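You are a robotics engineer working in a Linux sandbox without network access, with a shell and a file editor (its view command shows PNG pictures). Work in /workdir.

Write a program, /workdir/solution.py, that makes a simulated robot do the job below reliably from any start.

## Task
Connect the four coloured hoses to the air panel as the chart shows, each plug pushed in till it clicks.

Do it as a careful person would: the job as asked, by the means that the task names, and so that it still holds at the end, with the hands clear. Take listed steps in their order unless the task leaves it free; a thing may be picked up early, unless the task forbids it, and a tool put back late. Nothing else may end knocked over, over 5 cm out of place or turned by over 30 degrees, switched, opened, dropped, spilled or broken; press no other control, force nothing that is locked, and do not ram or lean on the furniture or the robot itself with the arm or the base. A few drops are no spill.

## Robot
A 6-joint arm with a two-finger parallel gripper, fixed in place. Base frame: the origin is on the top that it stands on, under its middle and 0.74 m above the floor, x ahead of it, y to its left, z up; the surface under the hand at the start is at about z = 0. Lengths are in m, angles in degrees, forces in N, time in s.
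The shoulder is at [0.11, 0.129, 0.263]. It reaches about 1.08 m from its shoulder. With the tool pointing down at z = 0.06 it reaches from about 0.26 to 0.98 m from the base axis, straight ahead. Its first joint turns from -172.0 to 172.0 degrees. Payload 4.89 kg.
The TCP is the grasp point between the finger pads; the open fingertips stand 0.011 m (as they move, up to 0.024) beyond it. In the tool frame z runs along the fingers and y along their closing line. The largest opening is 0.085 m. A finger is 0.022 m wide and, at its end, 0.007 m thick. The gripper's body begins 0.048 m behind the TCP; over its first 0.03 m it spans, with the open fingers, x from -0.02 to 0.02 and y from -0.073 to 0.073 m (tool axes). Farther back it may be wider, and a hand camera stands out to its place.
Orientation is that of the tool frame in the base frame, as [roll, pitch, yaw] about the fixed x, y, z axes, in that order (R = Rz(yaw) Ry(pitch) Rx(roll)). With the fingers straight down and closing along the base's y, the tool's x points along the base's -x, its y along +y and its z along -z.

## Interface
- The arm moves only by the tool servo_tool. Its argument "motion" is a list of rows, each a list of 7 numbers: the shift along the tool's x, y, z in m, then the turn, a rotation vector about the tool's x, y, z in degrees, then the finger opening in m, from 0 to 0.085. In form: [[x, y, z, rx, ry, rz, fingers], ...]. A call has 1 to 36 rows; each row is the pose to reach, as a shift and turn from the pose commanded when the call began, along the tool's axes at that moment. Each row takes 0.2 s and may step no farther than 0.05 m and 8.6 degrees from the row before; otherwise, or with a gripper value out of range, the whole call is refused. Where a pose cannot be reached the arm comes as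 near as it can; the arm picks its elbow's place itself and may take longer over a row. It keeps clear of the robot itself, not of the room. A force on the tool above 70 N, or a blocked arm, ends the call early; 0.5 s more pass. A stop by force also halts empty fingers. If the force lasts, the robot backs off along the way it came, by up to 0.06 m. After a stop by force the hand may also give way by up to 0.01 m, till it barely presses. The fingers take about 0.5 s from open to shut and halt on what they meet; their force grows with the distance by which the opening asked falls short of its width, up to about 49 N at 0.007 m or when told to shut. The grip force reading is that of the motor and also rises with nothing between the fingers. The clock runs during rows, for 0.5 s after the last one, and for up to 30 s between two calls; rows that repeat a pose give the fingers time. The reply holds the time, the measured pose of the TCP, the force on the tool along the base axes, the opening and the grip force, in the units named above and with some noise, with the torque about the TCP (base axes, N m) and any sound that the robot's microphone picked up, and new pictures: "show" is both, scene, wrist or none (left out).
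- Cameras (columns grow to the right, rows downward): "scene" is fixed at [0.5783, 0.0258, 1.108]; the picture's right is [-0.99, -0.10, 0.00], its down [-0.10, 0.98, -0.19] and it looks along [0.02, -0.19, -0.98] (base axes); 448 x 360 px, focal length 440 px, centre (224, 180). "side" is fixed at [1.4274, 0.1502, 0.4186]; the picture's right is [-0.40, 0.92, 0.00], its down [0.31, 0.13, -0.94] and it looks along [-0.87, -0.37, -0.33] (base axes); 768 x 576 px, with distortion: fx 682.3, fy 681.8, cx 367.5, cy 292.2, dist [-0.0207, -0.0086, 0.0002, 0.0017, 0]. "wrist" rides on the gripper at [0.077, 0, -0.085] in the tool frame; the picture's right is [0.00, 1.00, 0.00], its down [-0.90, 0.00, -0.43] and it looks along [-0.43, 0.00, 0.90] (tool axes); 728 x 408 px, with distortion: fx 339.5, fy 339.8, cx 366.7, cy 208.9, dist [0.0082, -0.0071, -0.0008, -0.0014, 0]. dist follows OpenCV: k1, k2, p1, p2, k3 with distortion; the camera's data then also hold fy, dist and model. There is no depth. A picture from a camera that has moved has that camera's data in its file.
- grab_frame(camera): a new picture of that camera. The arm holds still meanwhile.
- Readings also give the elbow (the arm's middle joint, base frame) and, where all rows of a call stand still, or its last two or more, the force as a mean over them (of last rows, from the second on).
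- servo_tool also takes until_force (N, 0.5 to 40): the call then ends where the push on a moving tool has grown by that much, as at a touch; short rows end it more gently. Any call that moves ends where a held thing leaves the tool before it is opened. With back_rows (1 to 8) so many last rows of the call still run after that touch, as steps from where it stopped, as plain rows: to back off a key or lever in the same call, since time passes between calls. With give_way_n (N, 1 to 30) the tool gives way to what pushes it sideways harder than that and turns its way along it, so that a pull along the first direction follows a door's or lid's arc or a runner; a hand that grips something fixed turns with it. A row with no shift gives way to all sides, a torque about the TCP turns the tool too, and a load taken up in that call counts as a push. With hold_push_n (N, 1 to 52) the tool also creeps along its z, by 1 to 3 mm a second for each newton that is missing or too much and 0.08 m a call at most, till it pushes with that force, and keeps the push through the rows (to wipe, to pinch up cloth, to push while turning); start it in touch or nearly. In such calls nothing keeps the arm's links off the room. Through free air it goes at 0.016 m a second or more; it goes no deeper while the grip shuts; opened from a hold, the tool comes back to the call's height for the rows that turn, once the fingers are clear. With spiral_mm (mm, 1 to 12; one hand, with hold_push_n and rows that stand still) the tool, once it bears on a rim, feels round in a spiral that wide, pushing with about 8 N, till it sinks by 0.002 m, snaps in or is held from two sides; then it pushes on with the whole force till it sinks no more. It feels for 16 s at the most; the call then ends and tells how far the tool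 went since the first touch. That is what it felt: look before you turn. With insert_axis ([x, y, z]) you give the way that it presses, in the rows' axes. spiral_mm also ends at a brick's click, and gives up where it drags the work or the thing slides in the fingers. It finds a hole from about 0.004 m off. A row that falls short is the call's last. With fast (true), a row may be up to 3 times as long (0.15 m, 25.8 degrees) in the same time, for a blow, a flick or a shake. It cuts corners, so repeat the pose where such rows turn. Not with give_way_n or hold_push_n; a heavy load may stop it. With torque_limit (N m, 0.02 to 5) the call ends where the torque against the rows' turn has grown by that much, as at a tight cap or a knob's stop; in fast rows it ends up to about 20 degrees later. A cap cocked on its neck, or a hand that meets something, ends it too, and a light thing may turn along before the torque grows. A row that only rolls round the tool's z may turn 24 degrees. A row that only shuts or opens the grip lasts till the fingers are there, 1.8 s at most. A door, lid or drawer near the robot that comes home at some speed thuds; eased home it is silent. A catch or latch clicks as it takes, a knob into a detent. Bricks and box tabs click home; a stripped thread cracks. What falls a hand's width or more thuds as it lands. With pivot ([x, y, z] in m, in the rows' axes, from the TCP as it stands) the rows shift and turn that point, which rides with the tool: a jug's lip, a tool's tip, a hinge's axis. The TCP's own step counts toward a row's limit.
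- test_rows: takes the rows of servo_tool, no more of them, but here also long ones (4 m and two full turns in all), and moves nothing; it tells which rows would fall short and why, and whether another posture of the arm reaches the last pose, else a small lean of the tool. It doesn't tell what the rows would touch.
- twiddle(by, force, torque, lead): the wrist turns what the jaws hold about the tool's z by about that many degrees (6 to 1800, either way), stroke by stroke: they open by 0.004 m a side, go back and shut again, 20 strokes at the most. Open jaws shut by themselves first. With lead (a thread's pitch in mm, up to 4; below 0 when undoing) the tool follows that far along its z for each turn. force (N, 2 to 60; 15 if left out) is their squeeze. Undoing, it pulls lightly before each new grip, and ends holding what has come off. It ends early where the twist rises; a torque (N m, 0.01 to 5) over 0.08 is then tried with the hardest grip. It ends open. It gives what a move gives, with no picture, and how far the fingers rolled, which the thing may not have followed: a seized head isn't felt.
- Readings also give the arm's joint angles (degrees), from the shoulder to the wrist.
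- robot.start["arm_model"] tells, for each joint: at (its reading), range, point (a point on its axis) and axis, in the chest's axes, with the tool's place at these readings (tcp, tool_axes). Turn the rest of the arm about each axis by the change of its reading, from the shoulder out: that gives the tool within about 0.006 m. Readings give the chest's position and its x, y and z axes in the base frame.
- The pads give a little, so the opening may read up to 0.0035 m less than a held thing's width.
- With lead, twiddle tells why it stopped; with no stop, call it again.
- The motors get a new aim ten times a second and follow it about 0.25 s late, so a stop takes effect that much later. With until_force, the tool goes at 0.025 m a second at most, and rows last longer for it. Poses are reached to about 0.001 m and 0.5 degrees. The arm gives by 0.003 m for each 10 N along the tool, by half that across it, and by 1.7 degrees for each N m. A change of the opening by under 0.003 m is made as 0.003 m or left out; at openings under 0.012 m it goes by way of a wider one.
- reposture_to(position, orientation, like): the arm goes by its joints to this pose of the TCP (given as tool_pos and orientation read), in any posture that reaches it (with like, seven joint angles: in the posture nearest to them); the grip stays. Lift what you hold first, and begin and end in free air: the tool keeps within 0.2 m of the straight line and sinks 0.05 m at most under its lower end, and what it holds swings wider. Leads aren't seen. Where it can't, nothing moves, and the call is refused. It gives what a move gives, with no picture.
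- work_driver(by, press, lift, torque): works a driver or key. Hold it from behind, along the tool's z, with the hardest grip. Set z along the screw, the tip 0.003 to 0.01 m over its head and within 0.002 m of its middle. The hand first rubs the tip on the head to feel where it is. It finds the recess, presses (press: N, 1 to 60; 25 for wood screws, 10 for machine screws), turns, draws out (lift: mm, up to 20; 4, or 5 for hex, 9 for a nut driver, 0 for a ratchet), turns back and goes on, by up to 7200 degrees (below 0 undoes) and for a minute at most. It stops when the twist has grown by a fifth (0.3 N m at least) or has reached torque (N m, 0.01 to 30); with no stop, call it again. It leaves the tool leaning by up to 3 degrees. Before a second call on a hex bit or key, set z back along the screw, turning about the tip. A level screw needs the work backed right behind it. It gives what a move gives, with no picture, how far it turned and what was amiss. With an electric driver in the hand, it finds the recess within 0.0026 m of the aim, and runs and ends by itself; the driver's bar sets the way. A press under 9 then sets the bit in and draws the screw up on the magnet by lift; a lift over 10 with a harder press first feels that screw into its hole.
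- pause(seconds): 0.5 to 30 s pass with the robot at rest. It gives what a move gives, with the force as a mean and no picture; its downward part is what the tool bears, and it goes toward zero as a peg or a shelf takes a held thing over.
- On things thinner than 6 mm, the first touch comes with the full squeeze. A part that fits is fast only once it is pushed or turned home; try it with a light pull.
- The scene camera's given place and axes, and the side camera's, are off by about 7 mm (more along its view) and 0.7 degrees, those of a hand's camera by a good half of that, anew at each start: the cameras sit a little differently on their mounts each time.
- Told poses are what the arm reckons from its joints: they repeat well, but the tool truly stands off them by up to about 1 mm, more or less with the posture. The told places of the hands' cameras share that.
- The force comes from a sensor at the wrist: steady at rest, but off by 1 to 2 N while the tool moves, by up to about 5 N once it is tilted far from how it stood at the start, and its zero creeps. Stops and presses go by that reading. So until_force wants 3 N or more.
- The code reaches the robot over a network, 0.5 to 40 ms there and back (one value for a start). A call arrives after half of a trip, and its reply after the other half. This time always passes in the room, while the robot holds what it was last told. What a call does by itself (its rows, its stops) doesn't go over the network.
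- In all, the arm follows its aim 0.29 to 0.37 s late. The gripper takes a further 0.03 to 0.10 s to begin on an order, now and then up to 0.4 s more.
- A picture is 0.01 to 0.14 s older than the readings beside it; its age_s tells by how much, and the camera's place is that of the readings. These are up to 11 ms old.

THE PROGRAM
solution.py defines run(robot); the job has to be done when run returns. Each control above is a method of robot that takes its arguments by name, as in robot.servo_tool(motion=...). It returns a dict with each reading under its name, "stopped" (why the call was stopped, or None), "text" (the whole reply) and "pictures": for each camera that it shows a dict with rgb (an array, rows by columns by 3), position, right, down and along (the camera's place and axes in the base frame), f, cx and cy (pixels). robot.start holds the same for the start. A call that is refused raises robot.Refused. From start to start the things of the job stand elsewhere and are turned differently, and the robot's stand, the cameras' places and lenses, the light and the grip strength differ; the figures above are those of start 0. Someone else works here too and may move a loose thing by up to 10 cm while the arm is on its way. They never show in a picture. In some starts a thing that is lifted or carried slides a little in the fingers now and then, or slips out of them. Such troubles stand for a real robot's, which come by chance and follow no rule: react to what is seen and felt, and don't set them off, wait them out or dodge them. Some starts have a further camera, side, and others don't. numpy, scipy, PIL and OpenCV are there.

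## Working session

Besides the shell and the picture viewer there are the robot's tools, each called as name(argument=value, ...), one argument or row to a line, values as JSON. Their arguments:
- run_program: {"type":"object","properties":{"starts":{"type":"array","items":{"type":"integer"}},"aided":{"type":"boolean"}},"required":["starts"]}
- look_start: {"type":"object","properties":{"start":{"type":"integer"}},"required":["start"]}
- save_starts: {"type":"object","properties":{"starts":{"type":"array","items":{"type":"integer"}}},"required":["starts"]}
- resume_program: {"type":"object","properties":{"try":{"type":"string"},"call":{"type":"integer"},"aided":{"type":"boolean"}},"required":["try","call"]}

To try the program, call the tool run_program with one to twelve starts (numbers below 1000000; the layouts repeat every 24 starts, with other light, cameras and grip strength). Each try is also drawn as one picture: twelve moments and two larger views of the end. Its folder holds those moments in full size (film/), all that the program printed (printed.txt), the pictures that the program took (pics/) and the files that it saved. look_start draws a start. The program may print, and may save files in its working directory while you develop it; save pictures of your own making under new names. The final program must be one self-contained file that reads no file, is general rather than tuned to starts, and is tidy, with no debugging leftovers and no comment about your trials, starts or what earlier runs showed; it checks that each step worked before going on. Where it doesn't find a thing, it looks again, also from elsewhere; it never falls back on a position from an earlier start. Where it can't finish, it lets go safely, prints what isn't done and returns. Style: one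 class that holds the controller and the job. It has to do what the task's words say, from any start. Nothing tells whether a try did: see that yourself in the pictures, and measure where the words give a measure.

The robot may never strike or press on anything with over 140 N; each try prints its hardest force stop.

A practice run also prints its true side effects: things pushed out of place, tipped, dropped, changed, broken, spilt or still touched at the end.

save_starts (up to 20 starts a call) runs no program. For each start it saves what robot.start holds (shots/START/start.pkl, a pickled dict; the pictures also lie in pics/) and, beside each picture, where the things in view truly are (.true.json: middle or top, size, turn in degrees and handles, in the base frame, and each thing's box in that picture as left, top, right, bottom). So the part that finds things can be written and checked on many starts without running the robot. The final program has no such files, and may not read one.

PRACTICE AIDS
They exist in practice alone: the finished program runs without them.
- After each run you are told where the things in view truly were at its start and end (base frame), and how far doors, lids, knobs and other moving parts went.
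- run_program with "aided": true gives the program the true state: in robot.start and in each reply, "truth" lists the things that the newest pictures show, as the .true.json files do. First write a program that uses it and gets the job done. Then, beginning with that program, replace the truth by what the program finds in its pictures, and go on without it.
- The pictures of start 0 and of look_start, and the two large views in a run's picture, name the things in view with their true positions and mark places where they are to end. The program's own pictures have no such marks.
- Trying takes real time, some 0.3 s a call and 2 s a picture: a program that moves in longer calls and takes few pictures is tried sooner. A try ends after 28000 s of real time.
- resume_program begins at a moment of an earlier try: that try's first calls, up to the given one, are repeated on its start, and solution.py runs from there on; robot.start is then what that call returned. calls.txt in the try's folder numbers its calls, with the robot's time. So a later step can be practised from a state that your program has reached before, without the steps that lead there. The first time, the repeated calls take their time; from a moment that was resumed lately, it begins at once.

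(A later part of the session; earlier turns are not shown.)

```bash
cd /workdir; cat src/a_head.py src/b_geo.py
```

```text
"""Connects four coloured hoses to an air panel as the chart behind it shows.

The job is worked out in the panel's frame: its origin lies on the bench, midway between the
ports and in the plane of their faces; u runs along the panel, v out of the ports and z up.
A pose is (u, v, z, heading, tilt) of the TCP. The heading is the bearing of the tool's x axis,
on which side the hand camera sits; a tilt swings the fingers away from that side.
Lengths are in m, angles in degrees and forces in N.
"""
from types import SimpleNamespace

import cv2
import numpy as np
from scipy import ndimage, optimize
from scipy.sparse import csgraph
from scipy.spatial.distance import cdist
from scipy.spatial.transform import Rotation

# The panel. Its ports are listed from left to right, as on the chart.
PORTS = {"A": 0.230, "B": 0.130, "1": 0.054, "2": 0.018,
         "3": -0.018, "4": -0.054, "C": -0.130, "D": -0.230}
PORT_Z = 0.040
OUTWARD = 90.0
NUT = (0.036, -0.059, 0.113)
GLAND = (0.248, -0.036, 0.040)
CHART_FOOT = (0.0, -0.13, 0.0)
CHART_SLOPE = (0.0, -0.51, 0.86)
# Patches of the panel and the chart as seen from above: |u| from, to, v from, to, brightness.
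PANEL_LOOK = [(0, .33, -.112, -.012, 140), (0, .15, -.2, -.135, 230), (0, .076, -.084, -.014, 150),
              (.117, .243, -.059, -.014, 35), (.143, .217, -.055, -.018, 150),
              (.12, .14, -.034, -.016, 170), (.22, .24, -.034, -.016, 170),
              (.017, .055, -.085, -.045, 25)]

# The panel's solid parts, and the foot of the chart: |u| from, to, v from, to, top.
PANEL_PARTS = [(0, .33, -.112, -.012, .004), (0, .076, -.084, -.014, .057),
               (.117, .243, -.059, -.014, .062), (.243, .285, -.043, -.028, .048),
               (.007, .065, -.084, -.036, .077), (.019, .053, -.074, -.044, .116),
               (0, .33, -.15, -.14, .10)]
PANEL_PARTS += [(u - .008, u + .008, -.014, 0, .047) for u in PORTS.values() if u > 0]

# The hoses. A plug's neck is where its coloured boot meets its metal body.
HUES = {"red": 3.0, "yellow": 48.0, "green": 130.0, "blue": 222.0}
PLUG_Z = 0.007
HOSE_Z = 0.003
BOOT_RADIUS = 0.0058
NECK_TO_TIP = 0.037
SEATED_NECK = 0.024
SEAT_SLACK = 0.003
DROOP = 0.0012
HOSE_REACH = 0.35
LOOP_REACH = 0.21
# Offsets (sideways, up) that are tried in turn when a plug's tip misses its hole.
SEARCH = 0.0028 * np.array([(0, 0), (0, 1), (0, -1), (0, 2), (0, -2), (1, 0), (-1, 0)])
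# The heights through which a plug's back end is rocked when the plug sticks short of its click.
WIGGLE = 0.0015 * np.array([1, 2, 3, 2, 1, 0, -1, -2, -3, -2, -1, 0])
ROUNDS = 30

# The arm and the hand.
BASE_AXIS = np.array([0.06, 0.0])
ARM_OFFSET = 0.1336
WRIST_LIMIT = 171.0
BENCH_MIDDLE = np.array([0.5, 0.0])
HIGH, OVER_LOOPS = 0.42, 0.09
FINGERTIP = 0.024
FINGER_WIDTH = 0.022
RAKE_TILT = 25.0
GRIP_TO_NECK = 0.009
WIDE, ROOMY, NARROW, SLIM, SHUT = 0.085, 0.030, 0.023, 0.016, 0.0
# The most that is pushed through friction on a plug's flats, and against its shoulder.
FLATS_PUSH, SHOULDER_PUSH = 27.0, 50.0
# The hand's outline: height over the fingertips, extent beyond the pads, along -x and along +x.
HAND = np.array([(0, .007, .011, .011), (.007, .007, .011, .011), (.008, .014, .011, .011),
                 (.035, .014, .011, .011), (.040, .014, .014, .014), (.044, .033, .014, .014),
                 (.050, .033, .014, .014), (.060, .038, .019, .019), (.100, .056, .020, .020),
                 (.105, .056, .054, .100)])


def wrap(angle):
    """The same angle between -180 and 180 degrees."""
    return (angle + 180.0) % 360.0 - 180.0


def unit(heading):
    return np.array([np.cos(np.radians(heading)), np.sin(np.radians(heading))])


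def bearing(vector):
    return np.degrees(np.arctan2(vector[1], vector[0]))


def about_z(angle):
    return Rotation.from_euler("z", angle, degrees=True).as_matrix()


def tool_axes(heading, tilt=0.0):
    return Rotation.from_euler("ZYX", [heading, tilt, 180.0], degrees=True).as_matrix()


def wrist_heading(xy):
    """The heading, in the base frame, at which the wrist is in the middle of its range."""
    arm = np.asarray(xy) - BASE_AXIS
    return 180.0 + bearing(arm) - np.degrees(np.arcsin(min(1.0, ARM_OFFSET / np.hypot(*arm))))


def plane(origin, first, second, along_first, along_second):
    """A grid of points; its columns run along the first axis and its rows along the second."""
    a, b = np.meshgrid(along_first, along_second)
    return np.asarray(origin) + a[..., None] * np.asarray(first) + b[..., None] * np.asarray(second)


def level_plane(place, z, heading, along, across):
    return plane([*place[:2], z], [*unit(heading), 0], [*unit(heading + 90), 0], along, across)


def make_view(picture, origin=(0, 0, 0), yaw=0.0, mount=np.zeros(6)):
    """A picture with its camera placed in a frame, after correcting how the camera is mounted."""
    left, _, right = np.linalg.svd(np.transpose([picture[k] for k in ("right", "down", "along")]))
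    axes = left @ right
    back = about_z(-yaw)
    return SimpleNamespace(
        rgb=picture["rgb"], place=back @ (picture["position"] + axes @ mount[:3] - origin),
        axes=back @ axes @ Rotation.from_rotvec(mount[3:]).as_matrix(),
        focal=np.array([picture["f"], picture.get("fy", picture["f"])]),
        centre=np.array([picture["cx"], picture["cy"]]), lens=picture.get("dist", [0.0] * 5))


def project(view, points):
    """Pixels of points; what lies far outside the field of view gets the pixel (-999, -999)."""
    local = (np.asarray(points) - view.place) @ view.axes
    x, y = np.moveaxis(local[..., :2] / np.maximum(local[..., 2:], 1e-6), -1, 0)
    k1, k2, p1, p2, k3 = view.lens
    r = x * x + y * y
    gain = 1 + r * (k1 + r * (k2 + r * k3))
    bent = np.stack([x * gain + 2 * p1 * x * y + p2 * (r + 2 * x * x),
                     y * gain + 2 * p2 * x * y + p1 * (r + 2 * y * y)], -1)
    return np.where(r[..., None] < 2.0, bent * view.focal + view.centre, -999.0)


def resample(view, image, points, border=cv2.BORDER_CONSTANT):
    """What an image of this view shows at a grid of points."""
    return cv2.remap(image, project(view, points).astype(np.float32), None, cv2.INTER_LINEAR,
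                     borderMode=border)


def blur(image, sigma):
    return cv2.GaussianBlur(np.asarray(image, np.float32), (0, 0), sigma)


def colour_maps(rgb):
    """For each hose colour, how surely each pixel has it; the grey bench gives the white point."""
    image = blur(rgb, 0.6)
    sample = image[::4, ::4].reshape(-1, 3)
    bright, dark = sample.max(1), sample.min(1)
    grey = sample[(dark > 35) & (bright < 200) & (dark > 0.65 * bright)]
    if len(grey) > 100:
        image = image / np.median(grey / grey.mean(1, keepdims=True), 0)
    hue, saturation, value = cv2.split(cv2.cvtColor(image.astype(np.float32), cv2.COLOR_RGB2HSV))
    chroma = saturation * value * np.clip(saturation / 0.2 - 1, 0, 1)
    maps = {}
    for colour, own in HUES.items():
        strength = chroma * np.clip((26 - np.abs(wrap(hue - own))) / 8, 0, 1)
        peak = cv2.dilate(strength, np.ones((7, 7), np.uint8))
        maps[colour] = np.minimum(strength / np.maximum(0.8 * peak, 36), 1)
    return maps


def best_matches(maps, templates, turns, pitch, corner):
    """Slides templates over square maps at several turns: (score, offset, turn), best first."""
    middle = (len(maps[0]) - 1) / 2
    found = []
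    for turn in turns:
        warp = cv2.getRotationMatrix2D((middle, middle), float(turn), 1)
        score = sum(cv2.matchTemplate(cv2.warpAffine(image, warp, image.shape), template,
                                      cv2.TM_CCORR) for image, template in zip(maps, templates))
        _, best, _, at = cv2.minMaxLoc(score)
        found.append((best, about_z(turn)[:2, :2] @ ((np.array(at) - middle) * pitch - corner), turn))
    return sorted(found, key=lambda match: -match[0])


def guess_panel(view):
    """Likely places and yaws of the panel, by its outline, blue collars and brass nuts."""
    pitch = 0.005
    span = np.arange(-170, 171) * pitch
    u, v = np.meshgrid(np.arange(-0.38, 0.381, pitch), np.arange(-0.15, 0.04, pitch))

    def from_above(image, z):
        return resample(view, image, level_plane(BENCH_MIDDLE, z, 0, span, span), cv2.BORDER_REPLICATE)

    def contrast(image):
        return np.tanh(4 * (blur(np.log(image + 12), 0.9) - blur(np.log(image + 12), 5)))

    def spots(image):
        return np.tanh(12 * np.maximum(blur(image, 1) - blur(image, 2.5), 0))

    def marks(along, out):
        dots = sum(np.exp(-((u - at) ** 2 + (v - out) ** 2) / (2 * 0.003 ** 2)) for at in along)
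        return (dots / dots.sum()).astype(np.float32)

    outline = np.full(u.shape, 80.0)
    for u0, u1, v0, v1, brightness in PANEL_LOOK:
        outline[(abs(u) >= u0) & (abs(u) <= u1) & (v >= v0) & (v <= v1)] = brightness
    outline = contrast(outline) - contrast(outline).mean()
    blueness = np.log(view.rgb.astype(np.float32) + 20) @ np.float32([-0.5, -0.5, 1])
    maps = [contrast(from_above(view.rgb.mean(2, dtype=np.float32), PORT_Z)),
            spots(from_above(blueness, PORT_Z)), spots(from_above(-blueness, NUT[2]))]
    templates = [outline / (outline ** 2).sum(), 0.4 * marks(PORTS.values(), -0.003),
                 0.3 * marks((-NUT[0], NUT[0]), NUT[1])]
    guesses = []
    for score, offset, yaw in best_matches(maps, templates, np.arange(-180, 180, 2), pitch,
                                           [u[0, 0], v[0, 0]]):
        place = BENCH_MIDDLE + offset
        if score > 0.65 and all(np.hypot(*(place - other)) > 0.06 or abs(wrap(yaw - turn)) > 12
                                for other, turn in guesses):
            guesses.append((place, float(yaw)))
    return guesses[:3]


def match_collars(view):
    """Offset and turn of the row of blue port collars from where it is expected, or None."""
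    pitch = 0.0015
    span = np.arange(-200, 201) * pitch
    blue = blur(resample(view, colour_maps(view.rgb)["blue"],
                         level_plane((0, 0), PORT_Z, 0, span, span)), 2)
    spots = blue - np.maximum(np.roll(blue, 11, 1), np.roll(blue, -11, 1))
    row = np.zeros((1, 321), np.float32)
    row[0, [160 + round(u / pitch) for u in PORTS.values()]] = 1 / len(PORTS)
    spots[abs(span) > 0.09] = 0
    score, offset, turn = best_matches([np.clip(spots, 0, 0.3) / 0.3], [row],
                                       np.arange(-12, 12.1, 0.4), pitch, [-160 * pitch, 0])[0]
    return (offset, turn) if score > 0.7 else None


def find_hole(view, blue, u, reach):
    """The middle of a port's hole, in the plane of the ports' faces, or None."""
    pitch = 0.0002
    ring = np.arange(-29, 30) * pitch
    radius = np.hypot(*np.meshgrid(ring, ring))
    inside = (radius < 0.0058).astype(np.float32)
    span = np.arange(-29 - round(reach / pitch), 30 + round(reach / pitch)) * pitch
    points = plane((u, 0, PORT_Z), (1, 0, 0), (0, 0, 1), span, span)
    scores = []
    for image, hole in ((blue, 0.0034), (view.rgb[..., 2].astype(np.float32), 0.0029)):
        patch = resample(view, image, points)
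        template = blur(radius > hole, 3)
        template = (template - (template * inside).sum() / inside.sum()) * inside
        count = inside.sum()
        spread = (cv2.matchTemplate(patch ** 2, inside, cv2.TM_CCORR)
                  - cv2.matchTemplate(patch, inside, cv2.TM_CCORR) ** 2 / count)
        floor = count * (0.08 * image.max()) ** 2 + 1e-6
        scores.append(cv2.matchTemplate(patch, template, cv2.TM_CCORR)
                      / np.sqrt(np.maximum(spread, floor) * (template ** 2).sum()))
    _, best, _, (column, row) = cv2.minMaxLoc(scores[0] + scores[1])
    on_edge = min(column, row) == 0 or max(column, row) == len(scores[0]) - 1
    if best < 1.35 or on_edge:
        return None
    return points[row + 29, column + 29]


def read_chart(view):
    """The two ports of each colour, from the order of the ends of the chart's arcs, or None."""
    across = np.arange(0.40, -0.40, -0.002)
    points = plane(CHART_FOOT, (1, 0, 0), CHART_SLOPE, across, np.arange(0.02, 0.32, 0.002))
    maps = {colour: resample(view, image, points) > 0.6
            for colour, image in colour_maps(view.rgb).items()}
    brightness = resample(view, blur(view.rgb.min(2), 1), points)
    paper = ndimage.binary_opening(brightness > 0.7 * np.percentile(brightness, 90), np.ones((5, 5)))
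    paper = ndimage.binary_closing(paper, np.ones((11, 11)))
    labels, count = ndimage.label(paper)
    if count == 0:
        return None
    paper = ndimage.binary_fill_holes(labels == 1 + np.bincount(labels[paper] - 1).argmax())
    bands, _ = ndimage.label((sum(maps.values()) * paper).sum(1) >= 4)
    tall = [band for band in range(1, bands.max() + 1) if (bands == band).sum() >= 20]
    ends = []
    for colour, image in maps.items():
        columns = np.flatnonzero((image & paper)[bands == tall[0]].sum(0) >= 4) if tall else []
        if len(columns) < 4:
            return None
        ends += [(columns[0] + 2, colour), (columns[-1] - 2, colour)]
    ends.sort()
    if np.diff([column for column, _ in ends]).min() < 8:
        return None
    return {colour: [port for port, (_, end) in zip(PORTS, ends) if end == colour] for colour in maps}


def boot_template(pitch, heading):
    """Scores 1 on a plug's boot whose neck is in the middle and whose hose leaves at the heading."""
    span = np.arange(-round(0.022 / pitch), round(0.022 / pitch) + 1) * pitch
    x, y = np.moveaxis(np.stack(np.meshgrid(span, span), -1) @ about_z(heading)[:2, :2], -1, 0)

    def patch(x0, x1, y0, y1):
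        inside = np.minimum(np.minimum(x - x0, x1 - x), np.minimum(abs(y) - y0, y1 - abs(y)))
        cover = np.clip(inside / pitch + 0.5, 0, 1)
        return cover / cover.sum()

    return (0.3 * patch(0, 0.010, -1, 0.003) + 0.4 * patch(0, 0.009, 0.003, 0.0056)
            + 0.3 * patch(0.010, 0.020, -1, 0.0028) - 0.3 * patch(-0.005, 0, -1, 0.006)
            - 1.2 * patch(-0.018, -0.004, -1, 0.012) - 0.4 * patch(-0.004, 0.010, 0.0065, 0.011)
            - 0.3 * patch(0.013, 0.020, 0.0036, 0.0065)).astype(np.float32)


def find_boots(image, points, headings, least):
    """The boots in a colour map of a level grid of points, best first."""
    pitch = np.linalg.norm(points[0, 1] - points[0, 0])
    turn = bearing(points[0, 1] - points[0, 0])
    scores = np.array([cv2.filter2D(image, -1, boot_template(pitch, heading - turn))
                       for heading in headings])
    best = scores.max(0)
    peaks = np.argwhere((best > least) & (best == ndimage.maximum_filter(best, int(0.03 / pitch))))
    boots = [SimpleNamespace(neck=points[row, column].copy(), score=best[row, column],
                             heading=headings[scores[:, row, column].argmax()])
             for row, column in peaks]
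    return sorted(boots, key=lambda boot: -boot.score)


def hose_maps(view):
    """Colour maps without the panel's own coloured parts."""
    keep = np.ones(view.rgb.shape[:2], np.float32)
    parts = [((u, -0.003, PORT_Z), 0.0105) for u in PORTS.values()]
    parts += [((side * u, v, z), 0.016) for side in (-1, 1) for u, v, z in (NUT, GLAND)]
    for centre, radius in parts:
        depth = (centre - view.place) @ view.axes[:, 2]
        if depth > 0.02:
            cv2.circle(keep, tuple(int(round(c)) for c in project(view, centre)),
                       int(radius * view.focal[0] / depth + 1.5), 0, -1)
    return {colour: image * keep for colour, image in colour_maps(view.rgb).items()}


def close_boot(view, colour, near, heading, reach, leeway=45):
    """The boot nearest to where one is expected, measured in a picture from close by, or None."""
    pitch = 0.0004
    span = np.arange(-round((reach + 0.022) / pitch), round((reach + 0.022) / pitch) + 1) * pitch
    points = level_plane(near, near[2], heading, span, span)
    image = resample(view, colour_maps(view.rgb)[colour], points)
    boots = find_boots(image, points, heading + np.arange(-leeway, leeway + 1, 3.0), 0.68)
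    boots = [boot for boot in boots if np.abs(boot.neck - near).max() <= reach]
    if not boots:
        return None
    boot = min(boots, key=lambda boot: np.linalg.norm(boot.neck - near))
    sight = view.place - boot.neck
    boot.neck[:2] += unit(boot.heading) * BOOT_RADIUS * (sight[:2] @ unit(boot.heading)) / sight[2]
    return boot


def map_bench(views):
    """For each colour: the points where it lies on the bench, and the plugs among them.

    What arches over the bench shows elsewhere in each view; all these places make up its spread.
    """
    points = level_plane((0, 0), PLUG_Z, 0, np.arange(-0.62, 0.62, 0.0015), np.arange(-0.13, 0.48, 0.0015))
    nearest = np.full(points.shape[:2], np.inf)
    maps = {colour: np.zeros(points.shape[:2], np.float32) for colour in HUES}
    spreads = dict(maps)
    for view in views:
        across, down = np.moveaxis(project(view, points) - view.centre, -1, 0)
        unhidden = down < 25 + 0.45 * np.maximum(abs(across) - 85, 0)
        shown = unhidden & (abs(across) < view.centre[0] - 12) & (abs(down) < view.centre[1] - 14)
        distance = np.where(shown, np.linalg.norm(points - view.place, axis=-1), np.inf)
        for colour, image in hose_maps(view).items():
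            seen = resample(view, image, points)
            maps[colour] = np.where(distance < nearest, seen, maps[colour])
            spreads[colour] = np.maximum(spreads[colour], seen)
        nearest = np.minimum(nearest, distance)

    def marked(image):
        return points[::2, ::2, :2][image[::2, ::2] > 0.7]

    return {colour: SimpleNamespace(points=marked(image), spread=marked(spreads[colour]),
                                    plugs=find_boots(image, points, np.arange(0, 360, 10.0), 0.55)[:3])
            for colour, image in maps.items()}


def find_stretch(points, near):
    """The middle and the bearing of a straight stretch of hose by a place, or None."""
    for _ in range(2):
        close = points[np.hypot(*(points - near[:2]).T) < 0.014]
        if len(close) < 10:
            return None
        near = close.mean(0)
    spread, axes = np.linalg.eigh(np.cov(close.T))
    if spread[0] > 0.003 ** 2 or spread[1] < 0.006 ** 2:
        return None
    return np.r_[near, HOSE_Z], bearing(axes[:, 1])


def lengths_along(points, start):
    """The length of hose from a start to each of its points; -1 for stray points."""
    gaps = cdist(points, points)
    lengths = csgraph.dijkstra(gaps * (gaps < 0.03), indices=np.hypot(*(points - start).T).argmin())
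    return np.where(np.isfinite(lengths), lengths, -1.0)


def box_points(u0, u1, v0, v1, top):
    """Points (u, v, top) over a box."""
    spans = [np.linspace(a, b, int(abs(b - a) / 0.004) + 2) for a, b in ((u0, u1), (v0, v1))]
    return plane((0, 0, top), (1, 0, 0), (0, 1, 0), *spans).reshape(-1, 3)


def plug_points(neck, heading):
    """Points (u, v, top) over a plug's metal parts."""
    local = np.vstack([box_points(-0.024, 0, -0.006, 0.006, 0.007),
                       box_points(-NECK_TO_TIP, -0.024, -0.002, 0.002, 0.002)])
    return local @ about_z(heading).T + neck


def clearance(place, heading, opening, obstacles, tilt=0.0):
    """How near the hand comes to any of the points (u, v, top) with its fingertips on the bench."""
    tips = (*place[:2], FINGER_WIDTH / 2 * np.sin(np.radians(tilt)))
    x, y, z = ((obstacles - tips) @ tool_axes(heading, tilt)).T
    side, front, back = (np.interp(-z, HAND[:, 0], HAND[:, k]) for k in (1, 2, 3))
    return np.max([abs(y) - opening / 2 - side, -x - front, x - back, z], 0).min(initial=1.0)


PANEL_POINTS = np.vstack([box_points(side * u0, side * u1, v0, v1, top)
                          for u0, u1, v0, v1, top in PANEL_PARTS for side in (-1, 1)])
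```

```bash
cd /workdir; sed -n 1,320p src/c_job.py
```

```text
class HoseJob:
    """Drives the arm and does the job."""

    def __init__(self, robot):
        self.robot = robot
        self.reading = robot.start
        self.opening = WIDE
        self.origin, self.yaw = np.zeros(3), 0.0
        self.mount = np.zeros(6)
        self.aim_place, self.aim_axes = self.measured()
        self.chart = {}
        self.seated = set()
        self.home = set()
        self.setbacks = []

    # ---- Frames and readings

    def measured(self):
        """The TCP's place and the tool's axes in the base frame."""
        turn = Rotation.from_euler("xyz", self.reading["orientation"], degrees=True)
        return np.array(self.reading["tool_pos"]), turn.as_matrix()

    def to_base(self, point):
        return self.origin + about_z(self.yaw) @ point

    def to_panel(self, point):
        return about_z(-self.yaw) @ (point - self.origin)

    def tcp(self):
        return self.to_panel(self.measured()[0])

    def force(self):
        return about_z(-self.yaw) @ self.reading["contact_force"]

    def radius(self, place):
        """The distance of a place from the arm's first axis."""
        return np.hypot(*(self.to_base([*place[:2], 0])[:2] - BASE_AXIS))

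    def middle_heading(self, place):
        """The heading at which the wrist is in the middle of its range at a place."""
        return wrist_heading(self.to_base([*place[:2], 0])[:2]) - self.yaw

    def unwound(self, place, heading):
        """The heading, counted so that differences tell which way the wrist has to turn."""
        return self.middle_heading(place) + wrap(heading - self.middle_heading(place))

    def within_range(self, place, heading):
        """The nearest that the wrist can come to an unwound heading."""
        middle = self.middle_heading(place)
        return np.clip(heading, middle - WRIST_LIMIT, middle + WRIST_LIMIT)

    def pose(self, place, axes):
        """The pose of a tool whose place and axes are given in the base frame."""
        heading, tilt, _ = Rotation.from_matrix(axes).as_euler("ZYX", degrees=True)
        place = self.to_panel(place)
        return np.array([*place, self.unwound(place, heading - self.yaw), tilt])

    def aim(self):
        """The pose last commanded."""
        return self.pose(self.aim_place, self.aim_axes)

    def picture(self, camera="wrist"):
        return self.robot.grab_frame(camera=camera)["pictures"][camera]

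    def look(self):
        return make_view(self.picture(), self.origin, self.yaw, self.mount)

    # ---- Motion

    def row_to(self, pose):
        """The servo row that leads from the commanded pose to this one."""
        shift = self.aim_axes.T @ (self.to_base(pose[:3]) - self.aim_place)
        axes = self.aim_axes.T @ tool_axes(pose[3] + self.yaw, pose[4])
        turn = Rotation.from_matrix(axes).as_rotvec(degrees=True)
        if abs(turn[2] + pose[3] - self.aim()[3]) > 180:
            turn *= 1 - 360 / np.linalg.norm(turn)
        return [*map(float, shift), *map(float, turn), self.opening]

    def path(self, stops, step):
        """Poses through the stops, a row apart, that keep the wrist within its range."""
        poses = [self.aim()]
        for stop in stops:
            end = np.array([*stop, 0.0][:5])
            end[3] = self.within_range(end, self.unwound(end, end[3]))
            change = end - poses[-1]
            count = max(np.linalg.norm(change[:3]) / step, np.hypot(*change[3:]) / 7.5, 1)
            poses += list(np.linspace(poses[-1], end, int(np.ceil(count)) + 1)[1:])
        return poses[1:]

    def can_reach(self, *stops):
        poses = self.path(stops, 0.05)[::-4][::-1]
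        return "would fall short" not in self.robot.test_rows(motion=[self.row_to(p) for p in poses])

    def move(self, *stops, step=0.04, settle=0, **options):
        """Goes through the stops; False if a force, a slip or the arm's reach ended the move early."""
        poses = self.path(stops, step)
        poses += poses[-1:] * settle
        while poses:
            turned = np.cumsum(np.abs(wrap(np.diff([self.aim()[3]] + [p[3] for p in poses]))))
            count = min(36, np.searchsorted(turned, 170.0))
            batch, poses = poses[:count], poses[count:]
            self.reading = self.robot.servo_tool(motion=[self.row_to(p) for p in batch], **options)
            place, axes = self.measured()
            self.aim_place = self.to_base(batch[-1][:3])
            self.aim_axes = tool_axes(batch[-1][3] + self.yaw, batch[-1][4])
            if (self.reading["stopped"] or any(key.startswith("out of reach") for key in self.reading)
                    or np.linalg.norm(place - self.aim_place) > 0.025):
                self.aim_place, self.aim_axes = place, axes
                return False
            if np.linalg.norm(self.force()) < 3:
                error = Rotation.from_matrix(self.aim_axes.T @ axes).as_rotvec()
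                self.aim_place = self.aim_place + 0.3 * (place - self.aim_place)
                self.aim_axes = self.aim_axes @ Rotation.from_rotvec(0.3 * error).as_matrix()
        return True

    def set_fingers(self, opening):
        self.opening = opening
        self.move(self.aim(), settle=3)

    def rise(self, z):
        here = self.aim()
        if here[2] < z:
            self.move((*here[:2], z, here[3]))

    def in_reach(self, place):
        """The place, shifted ahead or back if it is too near to the robot's body or too far out."""
        x, y, _ = self.to_base([*place[:2], 0])
        nearest, farthest = (BASE_AXIS[0] + np.sqrt(max(r ** 2 - y ** 2, 0)) for r in (0.36, 0.79))
        return self.to_panel(np.array([np.clip(x, nearest, farthest), y, 0]))[:2]

    def look_from(self, u, v, z, heading=OUTWARD, tilt=0.0):
        self.move((*self.in_reach((u, v)), z, heading, tilt), settle=1)
        return self.look()

    # ---- The panel and its chart

    def shift_frame(self, offset, turn):
        self.origin = self.to_base([*offset, 0.0])
        self.yaw += turn

    def find_panel(self):
        """Guesses where the panel is, from wherever it shows, and makes sure by its collars."""
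        picture = self.picture("scene")
        self.rise(HIGH)
        for lookout in (0, -40, 40, -80, 80, None):
            for place, yaw in guess_panel(make_view(picture)):
                self.origin, self.yaw = np.array([*place, 0.0]), yaw
                if self.can_reach((*self.in_reach((0, 0.08)), 0.40, OUTWARD, 15)):
                    match = match_collars(self.look_from(0, 0.08, 0.40, tilt=15))
                    if match:
                        self.shift_frame(*match)
                        return True
            if lookout is not None:
                self.origin, self.yaw = np.zeros(3), 0.0
                self.move((*0.55 * unit(lookout), 0.55, 180 + lookout, -10), settle=1)
                picture = self.picture()
        return False

    def study_chart(self):
        for u, v, z, tilt in ((0, 0.02, 0.37, 30), (-0.1, 0.04, 0.33, 35), (0.1, 0.04, 0.33, 35)):
            self.chart = read_chart(self.look_from(u, v, z, tilt=tilt)) or {}
            if self.chart:
                return True
        return False

    def measure_panel(self):
        """Fits the panel's pose and the hand camera's mount to the holes seen from all sides."""
        seen = []
        for pose in ((0, 0.05, 0.17, OUTWARD, 20), (0.15, 0.03, 0.10, OUTWARD + 30, 25),
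                     (0.06, 0.02, 0.10, OUTWARD - 40, 20), (0, 0.03, 0.09, OUTWARD, 0),
                     (-0.06, 0.02, 0.10, OUTWARD + 40, 20), (-0.15, 0.03, 0.10, OUTWARD - 30, 25)):
            self.move(pose, settle=2)
            picture = self.picture()
            view = make_view(picture, self.origin, self.yaw, self.mount)
            blue = colour_maps(view.rgb)["blue"]
            for u in PORTS.values():
                hole = find_hole(view, blue, u, 0.016)
                if hole is not None:
                    seen.append((picture, u, project(view, hole)))
            if len(seen) >= 4:
                misfit = self.fit_panel(seen)
        return len(seen) >= 12 and misfit < 1.0

    def fit_panel(self, seen):
        def residuals(x):
            views = {id(picture): make_view(picture, x[:3], x[3], x[4:]) for picture, _, _ in seen}
            pixels = [project(views[id(picture)], (u, 0, PORT_Z)) - pixel for picture, u, pixel in seen]
            expected = np.r_[x[2] / 0.001, x[4:7] / (0.003, 0.003, 0.006), x[7:] / 0.006]
            return np.r_[np.ravel(pixels) / 0.7, expected]

        fit = optimize.least_squares(residuals, np.r_[self.origin, self.yaw, self.mount],
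                                     loss="soft_l1", x_scale=[1e-3] * 3 + [0.2] + [2e-3] * 6)
        self.origin, self.yaw, self.mount = fit.x[:3], fit.x[3], fit.x[4:]
        return 0.7 * np.median(np.abs(fit.fun))

    # ---- Choosing a plug

    def open_ports(self, colour):
        return [port for port in self.chart[colour] if port not in self.seated]

    def anchor(self, colour):
        """Where a hose leaves the panel, if one of its ends is plugged in."""
        ports = [port for port in self.chart[colour] if port in self.seated]
        return np.array([PORTS[ports[0]], 0.035]) if ports else None

    def survey(self, shift):
        """Maps the bench; the plugs that sit in their ports are left out."""
        self.rise(0.17)
        self.opening = ROOMY
        spots = [(-0.25, 0.05), (0, 0.22), (0.25, 0.05)]
        if self.aim()[0] > 0:
            spots.reverse()
        bench = map_bench([self.look_from(u + shift, v + abs(shift), HIGH, tilt=-10) for u, v in spots])
        for colour, hose in bench.items():
            seats = [(PORTS[port], SEATED_NECK) for port in self.chart[colour] if port in self.seated]
            hose.plugs = [plug for plug in hose.plugs
                          if all(np.hypot(*(plug.neck[:2] - seat)) > 0.03 for seat in seats)]
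            body, top = (hose.spread, 0.03) if len(seats) == 2 else (hose.points, 2 * HOSE_Z)
            hose.outline = np.vstack([np.c_[body, np.full(len(body), top)]]
                                     + [plug_points(plug.neck, plug.heading) for plug in hose.plugs])
        return bench

    def obstacles(self, bench, colour, place):
        """All that the fingers have to miss when they go for a hose at a place."""
        own = bench[colour].outline
        return np.vstack([PANEL_POINTS, own[np.hypot(*(own[:, :2] - place[:2]).T) > 0.038]]
                         + [hose.outline for other, hose in bench.items() if other != colour]
                         + [plug_points((PORTS[port], SEATED_NECK, PORT_Z), OUTWARD) for port in self.seated])

    def plan_grip(self, bench, colour, place, heading, openings):
        """How to set the fingers round a place, and the room that they have there."""
        heading = self.within_range(place, self.unwound(place, heading))
        obstacles = self.obstacles(bench, colour, place)
        opening = openings[0] if clearance(place, heading, openings[0], obstacles) > 0.004 else openings[1]
        return SimpleNamespace(colour=colour, place=place, heading=heading, opening=opening,
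                               room=clearance(place, heading, opening, obstacles))

    def plug_grip(self, bench, colour, plug):
        place = plug.neck - GRIP_TO_NECK * np.r_[unit(plug.heading), 0]
        return self.plan_grip(bench, colour, place, plug.heading, (ROOMY, NARROW))

    def hose_grip(self, bench, colour, place, direction):
        middle = self.middle_heading(place)
        by_plug = any(np.hypot(*(plug.neck - place)[:2]) < 0.028 for plug in bench[colour].plugs)
        return self.plan_grip(bench, colour, place, middle + wrap(2 * (direction - middle)) / 2,
                              (ROOMY, NARROW) if by_plug else (NARROW, SLIM))

    def setbacks_at(self, grip):
        return sum(colour == grip.colour and np.hypot(*(place - grip.place)[:2]) < 0.025
                   for colour, place in self.setbacks)

    def drawback(self, grip):
        return (self.setbacks_at(grip) - 20 * min(grip.room, 0.006)
                + 0.1 * abs(self.radius(grip.place) - 0.55))

    def usable(self, grip):
        return (grip.room > 0.001 and self.setbacks_at(grip) < 2 and 0.26 < self.radius(grip.place) < 0.93
                and self.can_reach(*((*grip.place[:2], z, grip.heading) for z in (0.17, FINGERTIP))))

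    def plug_grips(self, bench, colour):
        """The usable grips on a hose's loose plugs."""
        plugs = bench[colour].plugs
        grips = [self.plug_grip(bench, colour, plug) for plug in plugs[:len(self.open_ports(colour))]]
        return list(filter(self.usable, grips))

    def choose_stretch(self, bench, colour):
        """A usable grip on the hose itself, as near as may be to a loose end, or None."""
        points, anchor = bench[colour].points, self.anchor(colour)
        if len(points) < 20:
            return None
        end = points[lengths_along(points, np.median(points, 0)).argmax()]
        along = lengths_along(points, end if anchor is None else anchor)
        grips = []
        for point, length in list(zip(points, along))[::3]:
            stretch = find_stretch(points, point)
            if stretch and length > (0 if anchor is None else 0.1):
                grip = self.hose_grip(bench, colour, *stretch)
                grip.tether = length
                grip.tail = min(along.max() - length, length if anchor is None else 1)
                grips.append(grip)
        return next(filter(self.usable, sorted(grips, key=lambda grip: self.drawback(grip) + grip.tail)), None)

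    def choose_gap(self, bench, colour):
        """Where shut fingers can get behind a hose that lies along the panel, or None."""
        gaps = []
        for u, v in bench[colour].points[::2]:
            if -0.012 < v < 0.06:
                place = np.array([u, max(v - 0.008, -0.008) - FINGER_WIDTH / 2, 0])
                tops = self.obstacles(bench, colour, place)
                columns = np.vstack([tops * (1, 1, share) for share in (0.2, 0.45, 0.7, 1)])
                gaps.append(SimpleNamespace(colour=colour, place=place, heading=OUTWARD, out=v,
                                            room=clearance(place, OUTWARD, SHUT, columns, RAKE_TILT)))
        return next(filter(self.usable, sorted(gaps, key=lambda gap: self.drawback(gap) - 10 * gap.out)), None)

    # ---- Taking hold and letting go

    def holds_plug(self):
        return self.opening == SHUT and 0.0125 < self.reading["width"] < 0.0178

    def hover(self, grip):
        self.opening = grip.opening
        self.move(*((*grip.place[:2], z, grip.heading) for z in (0.17, 0.07)), settle=2)
        return self.look()

    def pinch(self, grip):
        """Feels for the bench and shuts the fingers just over it; gives the bench's height."""
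        spot = grip.place[:2]
        if not self.move((*spot, 0.055, grip.heading), (*spot, FINGERTIP + 0.016, grip.heading), step=0.015):
            return None
        self.move((*spot, FINGERTIP - 0.006, grip.heading), step=0.002, until_force=4)
        floor = self.tcp()[2] - FINGERTIP
        if floor > 0.003:
            return None
        self.move((*spot, floor + FINGERTIP + 0.0017, grip.heading))
        self.set_fingers(SHUT)
        return floor

    def take_plug(self, bench, grip):
```

```bash
cd /workdir; sed -n 320,630p src/c_job.py; cat src/final.py; cat src/dev2.py; cat mk.sh ev.sh
```

```text
    def take_plug(self, bench, grip):
        """Picks a plug up by its metal body; gives how far its axis lies under the TCP, or None."""
        neck = grip.place + GRIP_TO_NECK * np.r_[unit(grip.heading), 0]
        plug = close_boot(self.hover(grip), grip.colour, neck, grip.heading, 0.015)
        if plug is None:
            return None
        exact = self.plug_grip(bench, grip.colour, plug)
        exact.heading = self.within_range(exact.place, grip.heading + wrap(plug.heading - grip.heading))
        if clearance(exact.place, exact.heading, grip.opening, PANEL_POINTS) < 0:
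            return None
        floor = self.pinch(exact)
        return self.tcp()[2] - floor - PLUG_Z if self.holds_plug() else None

    def take_hose(self, bench, grip):
        """Takes hold of a stretch of hose."""
        view = self.hover(grip)
        span = np.arange(-0.03, 0.03, 0.001)
        points = level_plane(grip.place, HOSE_Z, 0, span, span)
        stretch = find_stretch(points[resample(view, hose_maps(view)[grip.colour], points) > 0.7][:, :2],
                               grip.place)
        if stretch is None:
            return False
        exact = self.hose_grip(bench, grip.colour, *stretch)
        exact.heading = grip.heading + wrap(2 * (exact.heading - grip.heading)) / 2
        if clearance(exact.place, exact.heading, grip.opening, PANEL_POINTS) < 0:
            return False
        return self.pinch(exact) is not None and self.reading["width"] > 0.0025

    def let_go(self):
        """Lays down what the fingers hold, clear of the panel, and lifts the hand off."""
        here = self.aim()
        if self.opening == SHUT and self.reading["width"] > 0.0025 and here[2] > FINGERTIP + 0.008:
            spot = self.in_reach((here[0], max(here[1], 0.12)))
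            heading = self.within_range(spot, here[3])
            self.move((*spot, here[2], heading), (*spot, 0.05, heading), step=0.02)
            self.move((*spot, FINGERTIP + 0.002, heading), step=0.003, until_force=4)
        if self.opening < NARROW:
            self.set_fingers(NARROW)
        self.rise(0.17)

    # ---- Carrying

    def crowding(self, bench, colour, spot):
        """How badly a spot suits a plug that is to be picked up there."""
        others = np.vstack([hose.outline[:, :2] for other, hose in bench.items() if other != colour])
        nearest = np.hypot(*(others - spot).T).min(initial=1.0)
        return 30 * (max(0.07 - nearest, 0) + max(abs(self.radius(spot) - 0.6) - 0.21, 0))

    def plan_landing(self, bench, colour):
        """Which port to begin with, and the bearing from it on which the other plug is to land."""
        plans = []
        for first, second in (self.chart[colour], self.chart[colour][::-1]):
            side = np.sign(PORTS[second] - PORTS[first])
            for heading in OUTWARD + np.arange(-50, 51, 5.0):
                spot = (PORTS[first], 0) + HOSE_REACH * unit(heading)
                back = self.unwound(spot, heading + 180)
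                turn = self.unwound((PORTS[second], 0.04), OUTWARD) - back
                cost = (10 * (turn * side > 0) + abs(heading - OUTWARD + 10 * side) / 100
                        + max(abs(back - self.middle_heading(spot)) - 135, 0) / 20
                        + self.crowding(bench, colour, spot))
                plans.append((cost, first, heading))
        return min(plans)[1:]

    def lift_clear(self):
        """Draws a loose hose away from the panel and up, till it hangs from the hand."""
        here = self.aim()
        out = self.in_reach((here[0], here[1] + np.clip(0.16 - here[1], 0, 0.08)))
        top = here[:2] + 0.08 * unit(here[3])
        top = self.in_reach((np.clip(top[0], -0.3, 0.3), np.clip(top[1], 0.2, 0.3)))
        return self.move((*here[:2], OVER_LOOPS, here[3]), (*out, 0.12, self.within_range(out, here[3])),
                         (*top, HIGH, self.within_range(top, here[3])), step=0.01, until_force=8)

    def lay_out(self, port, heading):
        """Sets the hanging plug down far out and pays the hose out from there to the port."""
        end = np.array([PORTS[port], 0.045])
        spot = (PORTS[port], 0) + HOSE_REACH * unit(heading)
        stops = [(*(spot + share * (end - spot)), z, OUTWARD if share > 0.9 else heading)
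                 for share, z in ((0, HIGH), (0.15, 0.34), (0.62, 0.22), (0.93, 0.115), (1, 0.08))]
        return self.move(stops[0], step=0.025, settle=5) and self.move(*stops[1:], step=0.02)

    def bend_round(self, anchor, port):
        """Swings the free end of a plugged-in hose round to its port, keeping the hose slack."""
        here = self.aim()
        end = np.array([PORTS[port], 0.05])
        length = np.hypot(*(here[:2] - anchor))
        begin = (max(length - 0.025, 0.05), OUTWARD + wrap(bearing(here[:2] - anchor) - OUTWARD), here[3])
        finish = (np.hypot(*(end - anchor)), bearing(end - anchor), self.unwound(end, OUTWARD))
        stops = [(*here[:2], here[2] + 0.01, here[3])]
        for share, (radius, angle, heading) in enumerate(np.linspace(begin, finish, 13)):
            u, v = anchor + radius * unit(angle)
            place = self.in_reach((u, max(v, 0.05))) if 0 < share < 12 else (u, max(v, 0.05))
            stops.append((*place, 0.06 if share == 0 else OVER_LOOPS, self.within_range(place, heading)))
        return self.move(*stops, step=0.01, until_force=10)

    def free_hose(self, bench, grip):
        """Drags a hose into the open, so that a plug of it can be taken."""
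        anchor = self.anchor(grip.colour)

        def cost(spot):
            way = spot - grip.place[:2]
            end = spot - min(grip.tail, np.hypot(*way)) * unit(bearing(way))
            taut = anchor is not None and np.hypot(*(spot - anchor)) > 0.92 * grip.tether
            return (100 * taut + 10 * (np.hypot(*way) < 0.05 + grip.tail / 2) + np.hypot(*way)
                    + self.crowding(bench, grip.colour, spot) + self.crowding(bench, grip.colour, end)
                    + 20 * max(LOOP_REACH + 0.02 - end[1], 0))

        spots = level_plane((0, 0), 0, 0, np.arange(-0.36, 0.37, 0.02), np.arange(0.12, 0.39, 0.02))
        spot = min(spots[..., :2].reshape(-1, 2), key=cost)
        if not self.take_hose(bench, grip):
            return False
        here = self.aim()
        out = (here[0], max(here[1], 0.04))
        dragged = self.move((*out, here[2] + 0.005, here[3]), (*out, OVER_LOOPS, here[3]),
                            (*spot, OVER_LOOPS, self.within_range(spot, here[3])), step=0.01, until_force=8)
        self.let_go()
        return dragged

    def rake(self, bench, gap):
        """Sets the shut fingers down behind a hose, leaning away from the panel, and draws it out."""
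        axes = tool_axes(OUTWARD, RAKE_TILT)
        down = gap.place + (0, FINGER_WIDTH / 2, 0) - axes @ (FINGER_WIDTH / 2, 0, FINGERTIP)

        def pose(back):
            return *(down - back * axes[:, 2]), OUTWARD, RAKE_TILT

        self.opening = SHUT
        if self.move(pose(0.15), pose(0.07), settle=2):
            if self.move(pose(0.012), step=0.005, until_force=4):
                self.move(pose(-0.005), step=0.002, until_force=4)
            self.move(self.aim() + (0, 0.08, 0.0005, 0, 0), step=0.005, until_force=8)
        return False

    # ---- Plugging in

    def plug_in(self, colour, port, drop):
        """Pushes the held plug into a port, feeling round for the hole if it misses."""
        u, z = PORTS[port], PORT_Z + drop
        if not self.move((u, 0.042, z, OUTWARD), step=0.01, settle=2) or not self.holds_plug():
            return False
        view = self.look()
        plug = close_boot(view, colour, self.tcp() + (0, GRIP_TO_NECK, -drop), OUTWARD, 0.012, 24)
        if plug is None:
            return False
        touch = self.tcp()[1] - plug.neck[1] + NECK_TO_TIP
        for side, up in SEARCH:
            mouth = np.array([u + side, touch, z + up, OUTWARD, 0])
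            self.move(mouth + (0, 0.004, 0, 0, 0), step=0.005, settle=2)
            if self.push(port, mouth, self.force(), FLATS_PUSH, feel_for_rim=True):
                return True
            self.move((self.tcp()[0], touch + 0.004, self.tcp()[2], OUTWARD), step=0.005)
        return False

    def push(self, port, start, rest, limit, wiggle=(), feel_for_rim=False):
        """Pushes in from a pose till the click or the limit; False if the plug met the port's rim.

        A plug wedges when it is aslant or under a side load. So each step makes up for the
        arm's bending and yields a little to side forces.
        """
        line, give, aim, heights = start.copy(), np.zeros(5), 0.004, list(wiggle)
        while aim < 0.032:
            self.move(line + give - (0, aim, 0, 0, 0), step=0.002)
            depth, force = start[1] - self.tcp()[1], self.force() - rest
            if any(sound in str(self.reading.get("heard")) for sound in ("snap", "click")):
                self.home.add(port)
                break
            if feel_for_rim and depth < 0.0055 and force[1] > 9 + 3000 * depth:
                return False
            if depth > 0.018 or (force[1] > limit and not heights):
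                break
            give += wrap(line - self.pose(*self.measured())) * (0.5, 0, 0.5, 0.8, 0.8)
            give[:3] += force * (0.00012, 0, 0.00012)
            if force[1] > limit:
                line[2] = start[2] + heights.pop(0)
            else:
                aim += 0.002
        return True

    def release(self):
        """Eases the push off and takes the fingers away from a plug in its port."""
        self.move((*self.tcp(), OUTWARD))
        self.set_fingers(NARROW)
        self.rise(0.11)

    def press_home(self, port, out):
        """Grips a plug by its boot, so that the fingers push against its shoulder."""
        start = np.array([PORTS[port], SEATED_NECK + out + FINGER_WIDTH / 2 + 0.001, PORT_Z + 0.017, OUTWARD, 0])
        self.opening = NARROW
        self.move(start + (0, 0, 0.03, 0, 0), step=0.01)
        if self.move(start, step=0.004, settle=2, until_force=6):
            rest = self.force()
            self.set_fingers(SHUT)
            if self.reading["width"] > 0.008:
                self.push(port, start + (0, 0, DROOP, 0, 0), rest, SHOULDER_PUSH, WIGGLE)
        self.release()

    def inspect(self, colour, port):
        """Notes whether a port holds its plug; gives how far that stands out, if it shows."""
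        seat = np.array([PORTS[port], SEATED_NECK, PORT_Z])
        self.rise(0.11)
        self.move((seat[0], 0.02, 0.11, OUTWARD), settle=2)
        view = self.look()
        plug = close_boot(view, colour, seat + (0, 0.005, 0), OUTWARD, 0.012, 18)
        if plug is not None and abs(plug.neck[0] - seat[0]) < 0.005:
            self.seated.add(port)
            out = plug.neck[1] - seat[1]
            if out > SEAT_SLACK:
                self.home.discard(port)
            return out
        if find_hole(view, colour_maps(view.rgb)["blue"], seat[0], 0.003) is not None:
            self.seated.discard(port)
            self.home.discard(port)
        return None

    def secure(self, colour, port):
        """Looks at a port and presses its plug on if that has not clicked home."""
        for presses in range(3):
            out = self.inspect(colour, port)
            if presses and out is not None and out < SEAT_SLACK / 2:
                self.home.add(port)
            if port in self.home or port not in self.seated or presses == 2:
                return
            self.press_home(port, 0.008 if out is None else out)

    def connect(self, bench, grip):
        """Takes a plug to its port and pushes it home."""
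        colour = grip.colour
        drop = self.take_plug(bench, grip)
        if drop is None:
            return False
        if self.anchor(colour) is None:
            port, heading = self.plan_landing(bench, colour)
            carried = self.lift_clear() and self.lay_out(port, heading)
        else:
            port, = self.open_ports(colour)
            carried = self.bend_round(self.anchor(colour), port)
        if not (carried and self.plug_in(colour, port, drop)):
            return False
        self.seated.add(port)
        self.release()
        self.secure(colour, port)
        return port in self.seated

    # ---- The job

    def covers(self, colour, place):
        """Whether the loop of this hose will lie over or close by a place."""
        low, high = sorted(PORTS[port] for port in self.chart[colour])
        return low - 0.05 < place[0] < high + 0.05 and place[1] < LOOP_REACH

    def attempt(self, step, bench, grip):
        """Does a step if there is a grip for it, and remembers where one fails."""
        if grip is not None and not step(bench, grip):
            self.setbacks.append((grip.colour, grip.place))
            self.let_go()
        return grip is not None

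    def draw_out(self, bench, colour):
        return (self.attempt(self.free_hose, bench, self.choose_stretch(bench, colour))
                or self.attempt(self.rake, bench, self.choose_gap(bench, colour)))

    def advance(self, bench):
        """Takes the next step; False if no hose offers one.

        A begun hose is finished first. Before another is begun, the hoses that its loop
        would trap are drawn out.
        """
        grips = {colour: self.plug_grips(bench, colour) for colour in self.chart if self.open_ports(colour)}
        loose = [colour for colour in grips if self.anchor(colour) is None]
        trapped = {colour: [other for other in loose if colour in loose and other != colour
                            and all(self.covers(colour, grip.place) for grip in grips[other])]
                   for colour in grips}

        def leisure(colour):
            return colour in loose, len(trapped[colour]), max((grip.place[1] for grip in grips[colour]), default=0)

        return any(any(self.draw_out(bench, other) for other in trapped[colour])
                   or self.attempt(self.connect, bench, min(grips[colour], key=self.drawback, default=None))
                   or self.draw_out(bench, colour) for colour in sorted(grips, key=leisure))

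    def check_ports(self):
        colours = {port: colour for colour, ports in self.chart.items() for port in ports}
        for port in PORTS:
            self.secure(colours[port], port)

    def work(self):
        if not (self.find_panel() and self.study_chart() and self.measure_panel()):
            return
        idle = 0
        for _ in range(ROUNDS):
            idle = 0 if self.advance(self.survey((0, 0.06, -0.06)[idle])) else idle + 1
            if len(self.seated) == len(PORTS) or idle == 1:
                self.check_ports()
            if len(self.seated) == len(PORTS) or idle == 3:
                return

    def run(self):
        try:
            self.work()
        except self.robot.Refused as refusal:
            print("A move was refused:", refusal)
        self.let_go()
        self.rise(0.3)
        missing = [port for port in PORTS if port not in self.home]
        print("Not done: no plug has clicked home in port " + ", ".join(missing) if missing
              else "All four hoses are connected.")


def run(robot):
    HoseJob(robot).run()


import pickle as _pk, time as _tm, functools as _ft, traceback as _tb
def _short(x):
    if isinstance(x, SimpleNamespace):
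        return '{' + ' '.join(f'{k}={_short(v)}' for k, v in vars(x).items()) + '}' if not hasattr(x, 'rgb') else 'view'
    if isinstance(x, dict): return 'dict'
    if isinstance(x, np.ndarray): return str(np.round(x * 1000, 1).tolist()) if x.size < 6 else 'arr'
    if isinstance(x, (float, np.floating)): return '%.1f' % (x * 1000 if abs(x) < 0.6 else x)
    if isinstance(x, (tuple, list)): return '(' + ','.join(map(_short, x)) + ')'
    return str(x)
class _Robot:
    def __init__(s, r): s.r = r; s.start = r.start; s.Refused = r.Refused; s.n = 0
    def __getattr__(s, k):
        def f(**a):
            o = getattr(s.r, k)(**a); s.n += 1
            if o.get('heard') or (o.get('stopped') and a.get('until_force') != 4) or any(q.startswith('out of reach') for q in o):
                _L.append(f"   #{s.n} {k} heard={o.get('heard')} stopped={o.get('stopped')} F={o.get('contact_force')} w={o.get('width')} {[str(o[q])[:110] for q in o if q.startswith('out of reach')]}")
            return o
        return f
_L = []
def run(robot):
    rb = _Robot(robot); j = HoseJob(rb); pics = []; t0 = _tm.time(); state = {'push': False}
    def trace(obj, name, store):
        f = getattr(obj, name, None) if not isinstance(obj, dict) else obj.get(name)
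        if f is None: return
        def g(*a, **k):
            n0 = rb.n
            if name == 'push': state['push'] = True
            r = f(*a, **k); state['push'] = False
            _L.append(f"t={j.reading['t']:.0f} #{n0}-{rb.n} {name}({' '.join(_short(x) for x in a if not isinstance(x, dict))}) -> {_short(r)} w={j.reading['width']} tcp={_short(j.tcp())}")
            if name == 'survey':
                for c, h in r.items():
                    if j.open_ports(c): _L.append(f"     {c}: " + ' '.join(f"{_short(p.neck[:2])}@{p.heading:.0f}/{p.score:.2f}/room {_short(j.plug_grip(r, c, p).room)}" for p in h.plugs))
            return r
        store(name, g)
    for name in 'find_panel study_chart measure_panel survey plug_grips pinch take_plug take_hose let_go plan_landing lift_clear lay_out bend_round plug_in push inspect connect press_home free_hose choose_stretch choose_gap rake check_ports'.split():
        trace(j, name, lambda n, g: setattr(j, n, g))
    trace(globals(), 'close_boot', globals().__setitem__)
    mv = j.move
    def move(*a, **k):
        r = mv(*a, **k)
        if state['push']: _L.append(f"      aim {_short(j.aim()[:3])} tcp {_short(j.tcp())} F {np.round(j.force(), 1)} g={j.reading['grasp_force']}")
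        return r
    j.move = move
    pc = j.picture
    def picture(camera='wrist'):
        p = pc(camera); pics.append((rb.n, j.reading['tool_pos'], j.reading['orientation'], {k: v for k, v in p.items() if k != 'rgb'})); return p
    j.picture = picture
    try:
        j.run()
    except Exception:
        _L.append(_tb.format_exc()); print(_tb.format_exc()[-600:])
    _L.append(f"origin {_short(j.origin)} yaw {j.yaw:.2f} mount {np.round(j.mount * 1000, 1)}")
    txt = '\n'.join(_L); open('trace.txt', 'w').write(txt + '\n')
    _pk.dump((pics, j.origin, j.yaw, j.mount), open('log.pkl', 'wb'))
    print('setbacks', len(j.setbacks), 'pushes', txt.count(' push('), 'press', txt.count('press_home('), 'free', txt.count('free_hose('), 'rake', txt.count(' rake('), 'short', txt.count('short by'), 'real', round(_tm.time() - t0))
cd /workdir; cat src/a_head.py src/b_geo.py src/c_job.py src/${1:-dev2}.py > solution.py; python3 -c "import solution"
# notable events of a try
for d in runs/$1_start*; do b=$(basename $d); echo == $b; sh tr.sh $b 200 | grep -E 'False|-> None$|heard|rake|free_hose|Error|Traceback' | grep -v -E 'let_go|press_home|check_ports|choose_' | sed -E 's/stopped=stopped in (row [0-9]+): (.{0,40}).*F=/\1 \2 F=/; s/ tether=[^}]*//' | cut -c1-150; done
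```

```bash
cd /workdir; ls runs/021_start47 runs/021_start47/film | head -40; cat runs/021_start47/printed.txt
```

```text
runs/021_start47:
calls.txt
film
film.png
log.pkl
pics
printed.txt
solution.py
trace.txt

runs/021_start47/film:
00_0s.png
01_18s.png
02_41s.png
03_92s.png
04_121s.png
05_159s.png
06_198s.png
07_250s.png
08_313s.png
09_444s.png
10_565s.png
11_692s.png
All four hoses are connected.
setbacks 0 pushes 12 press 4 free 2 rake 0 short 0 real 746
```

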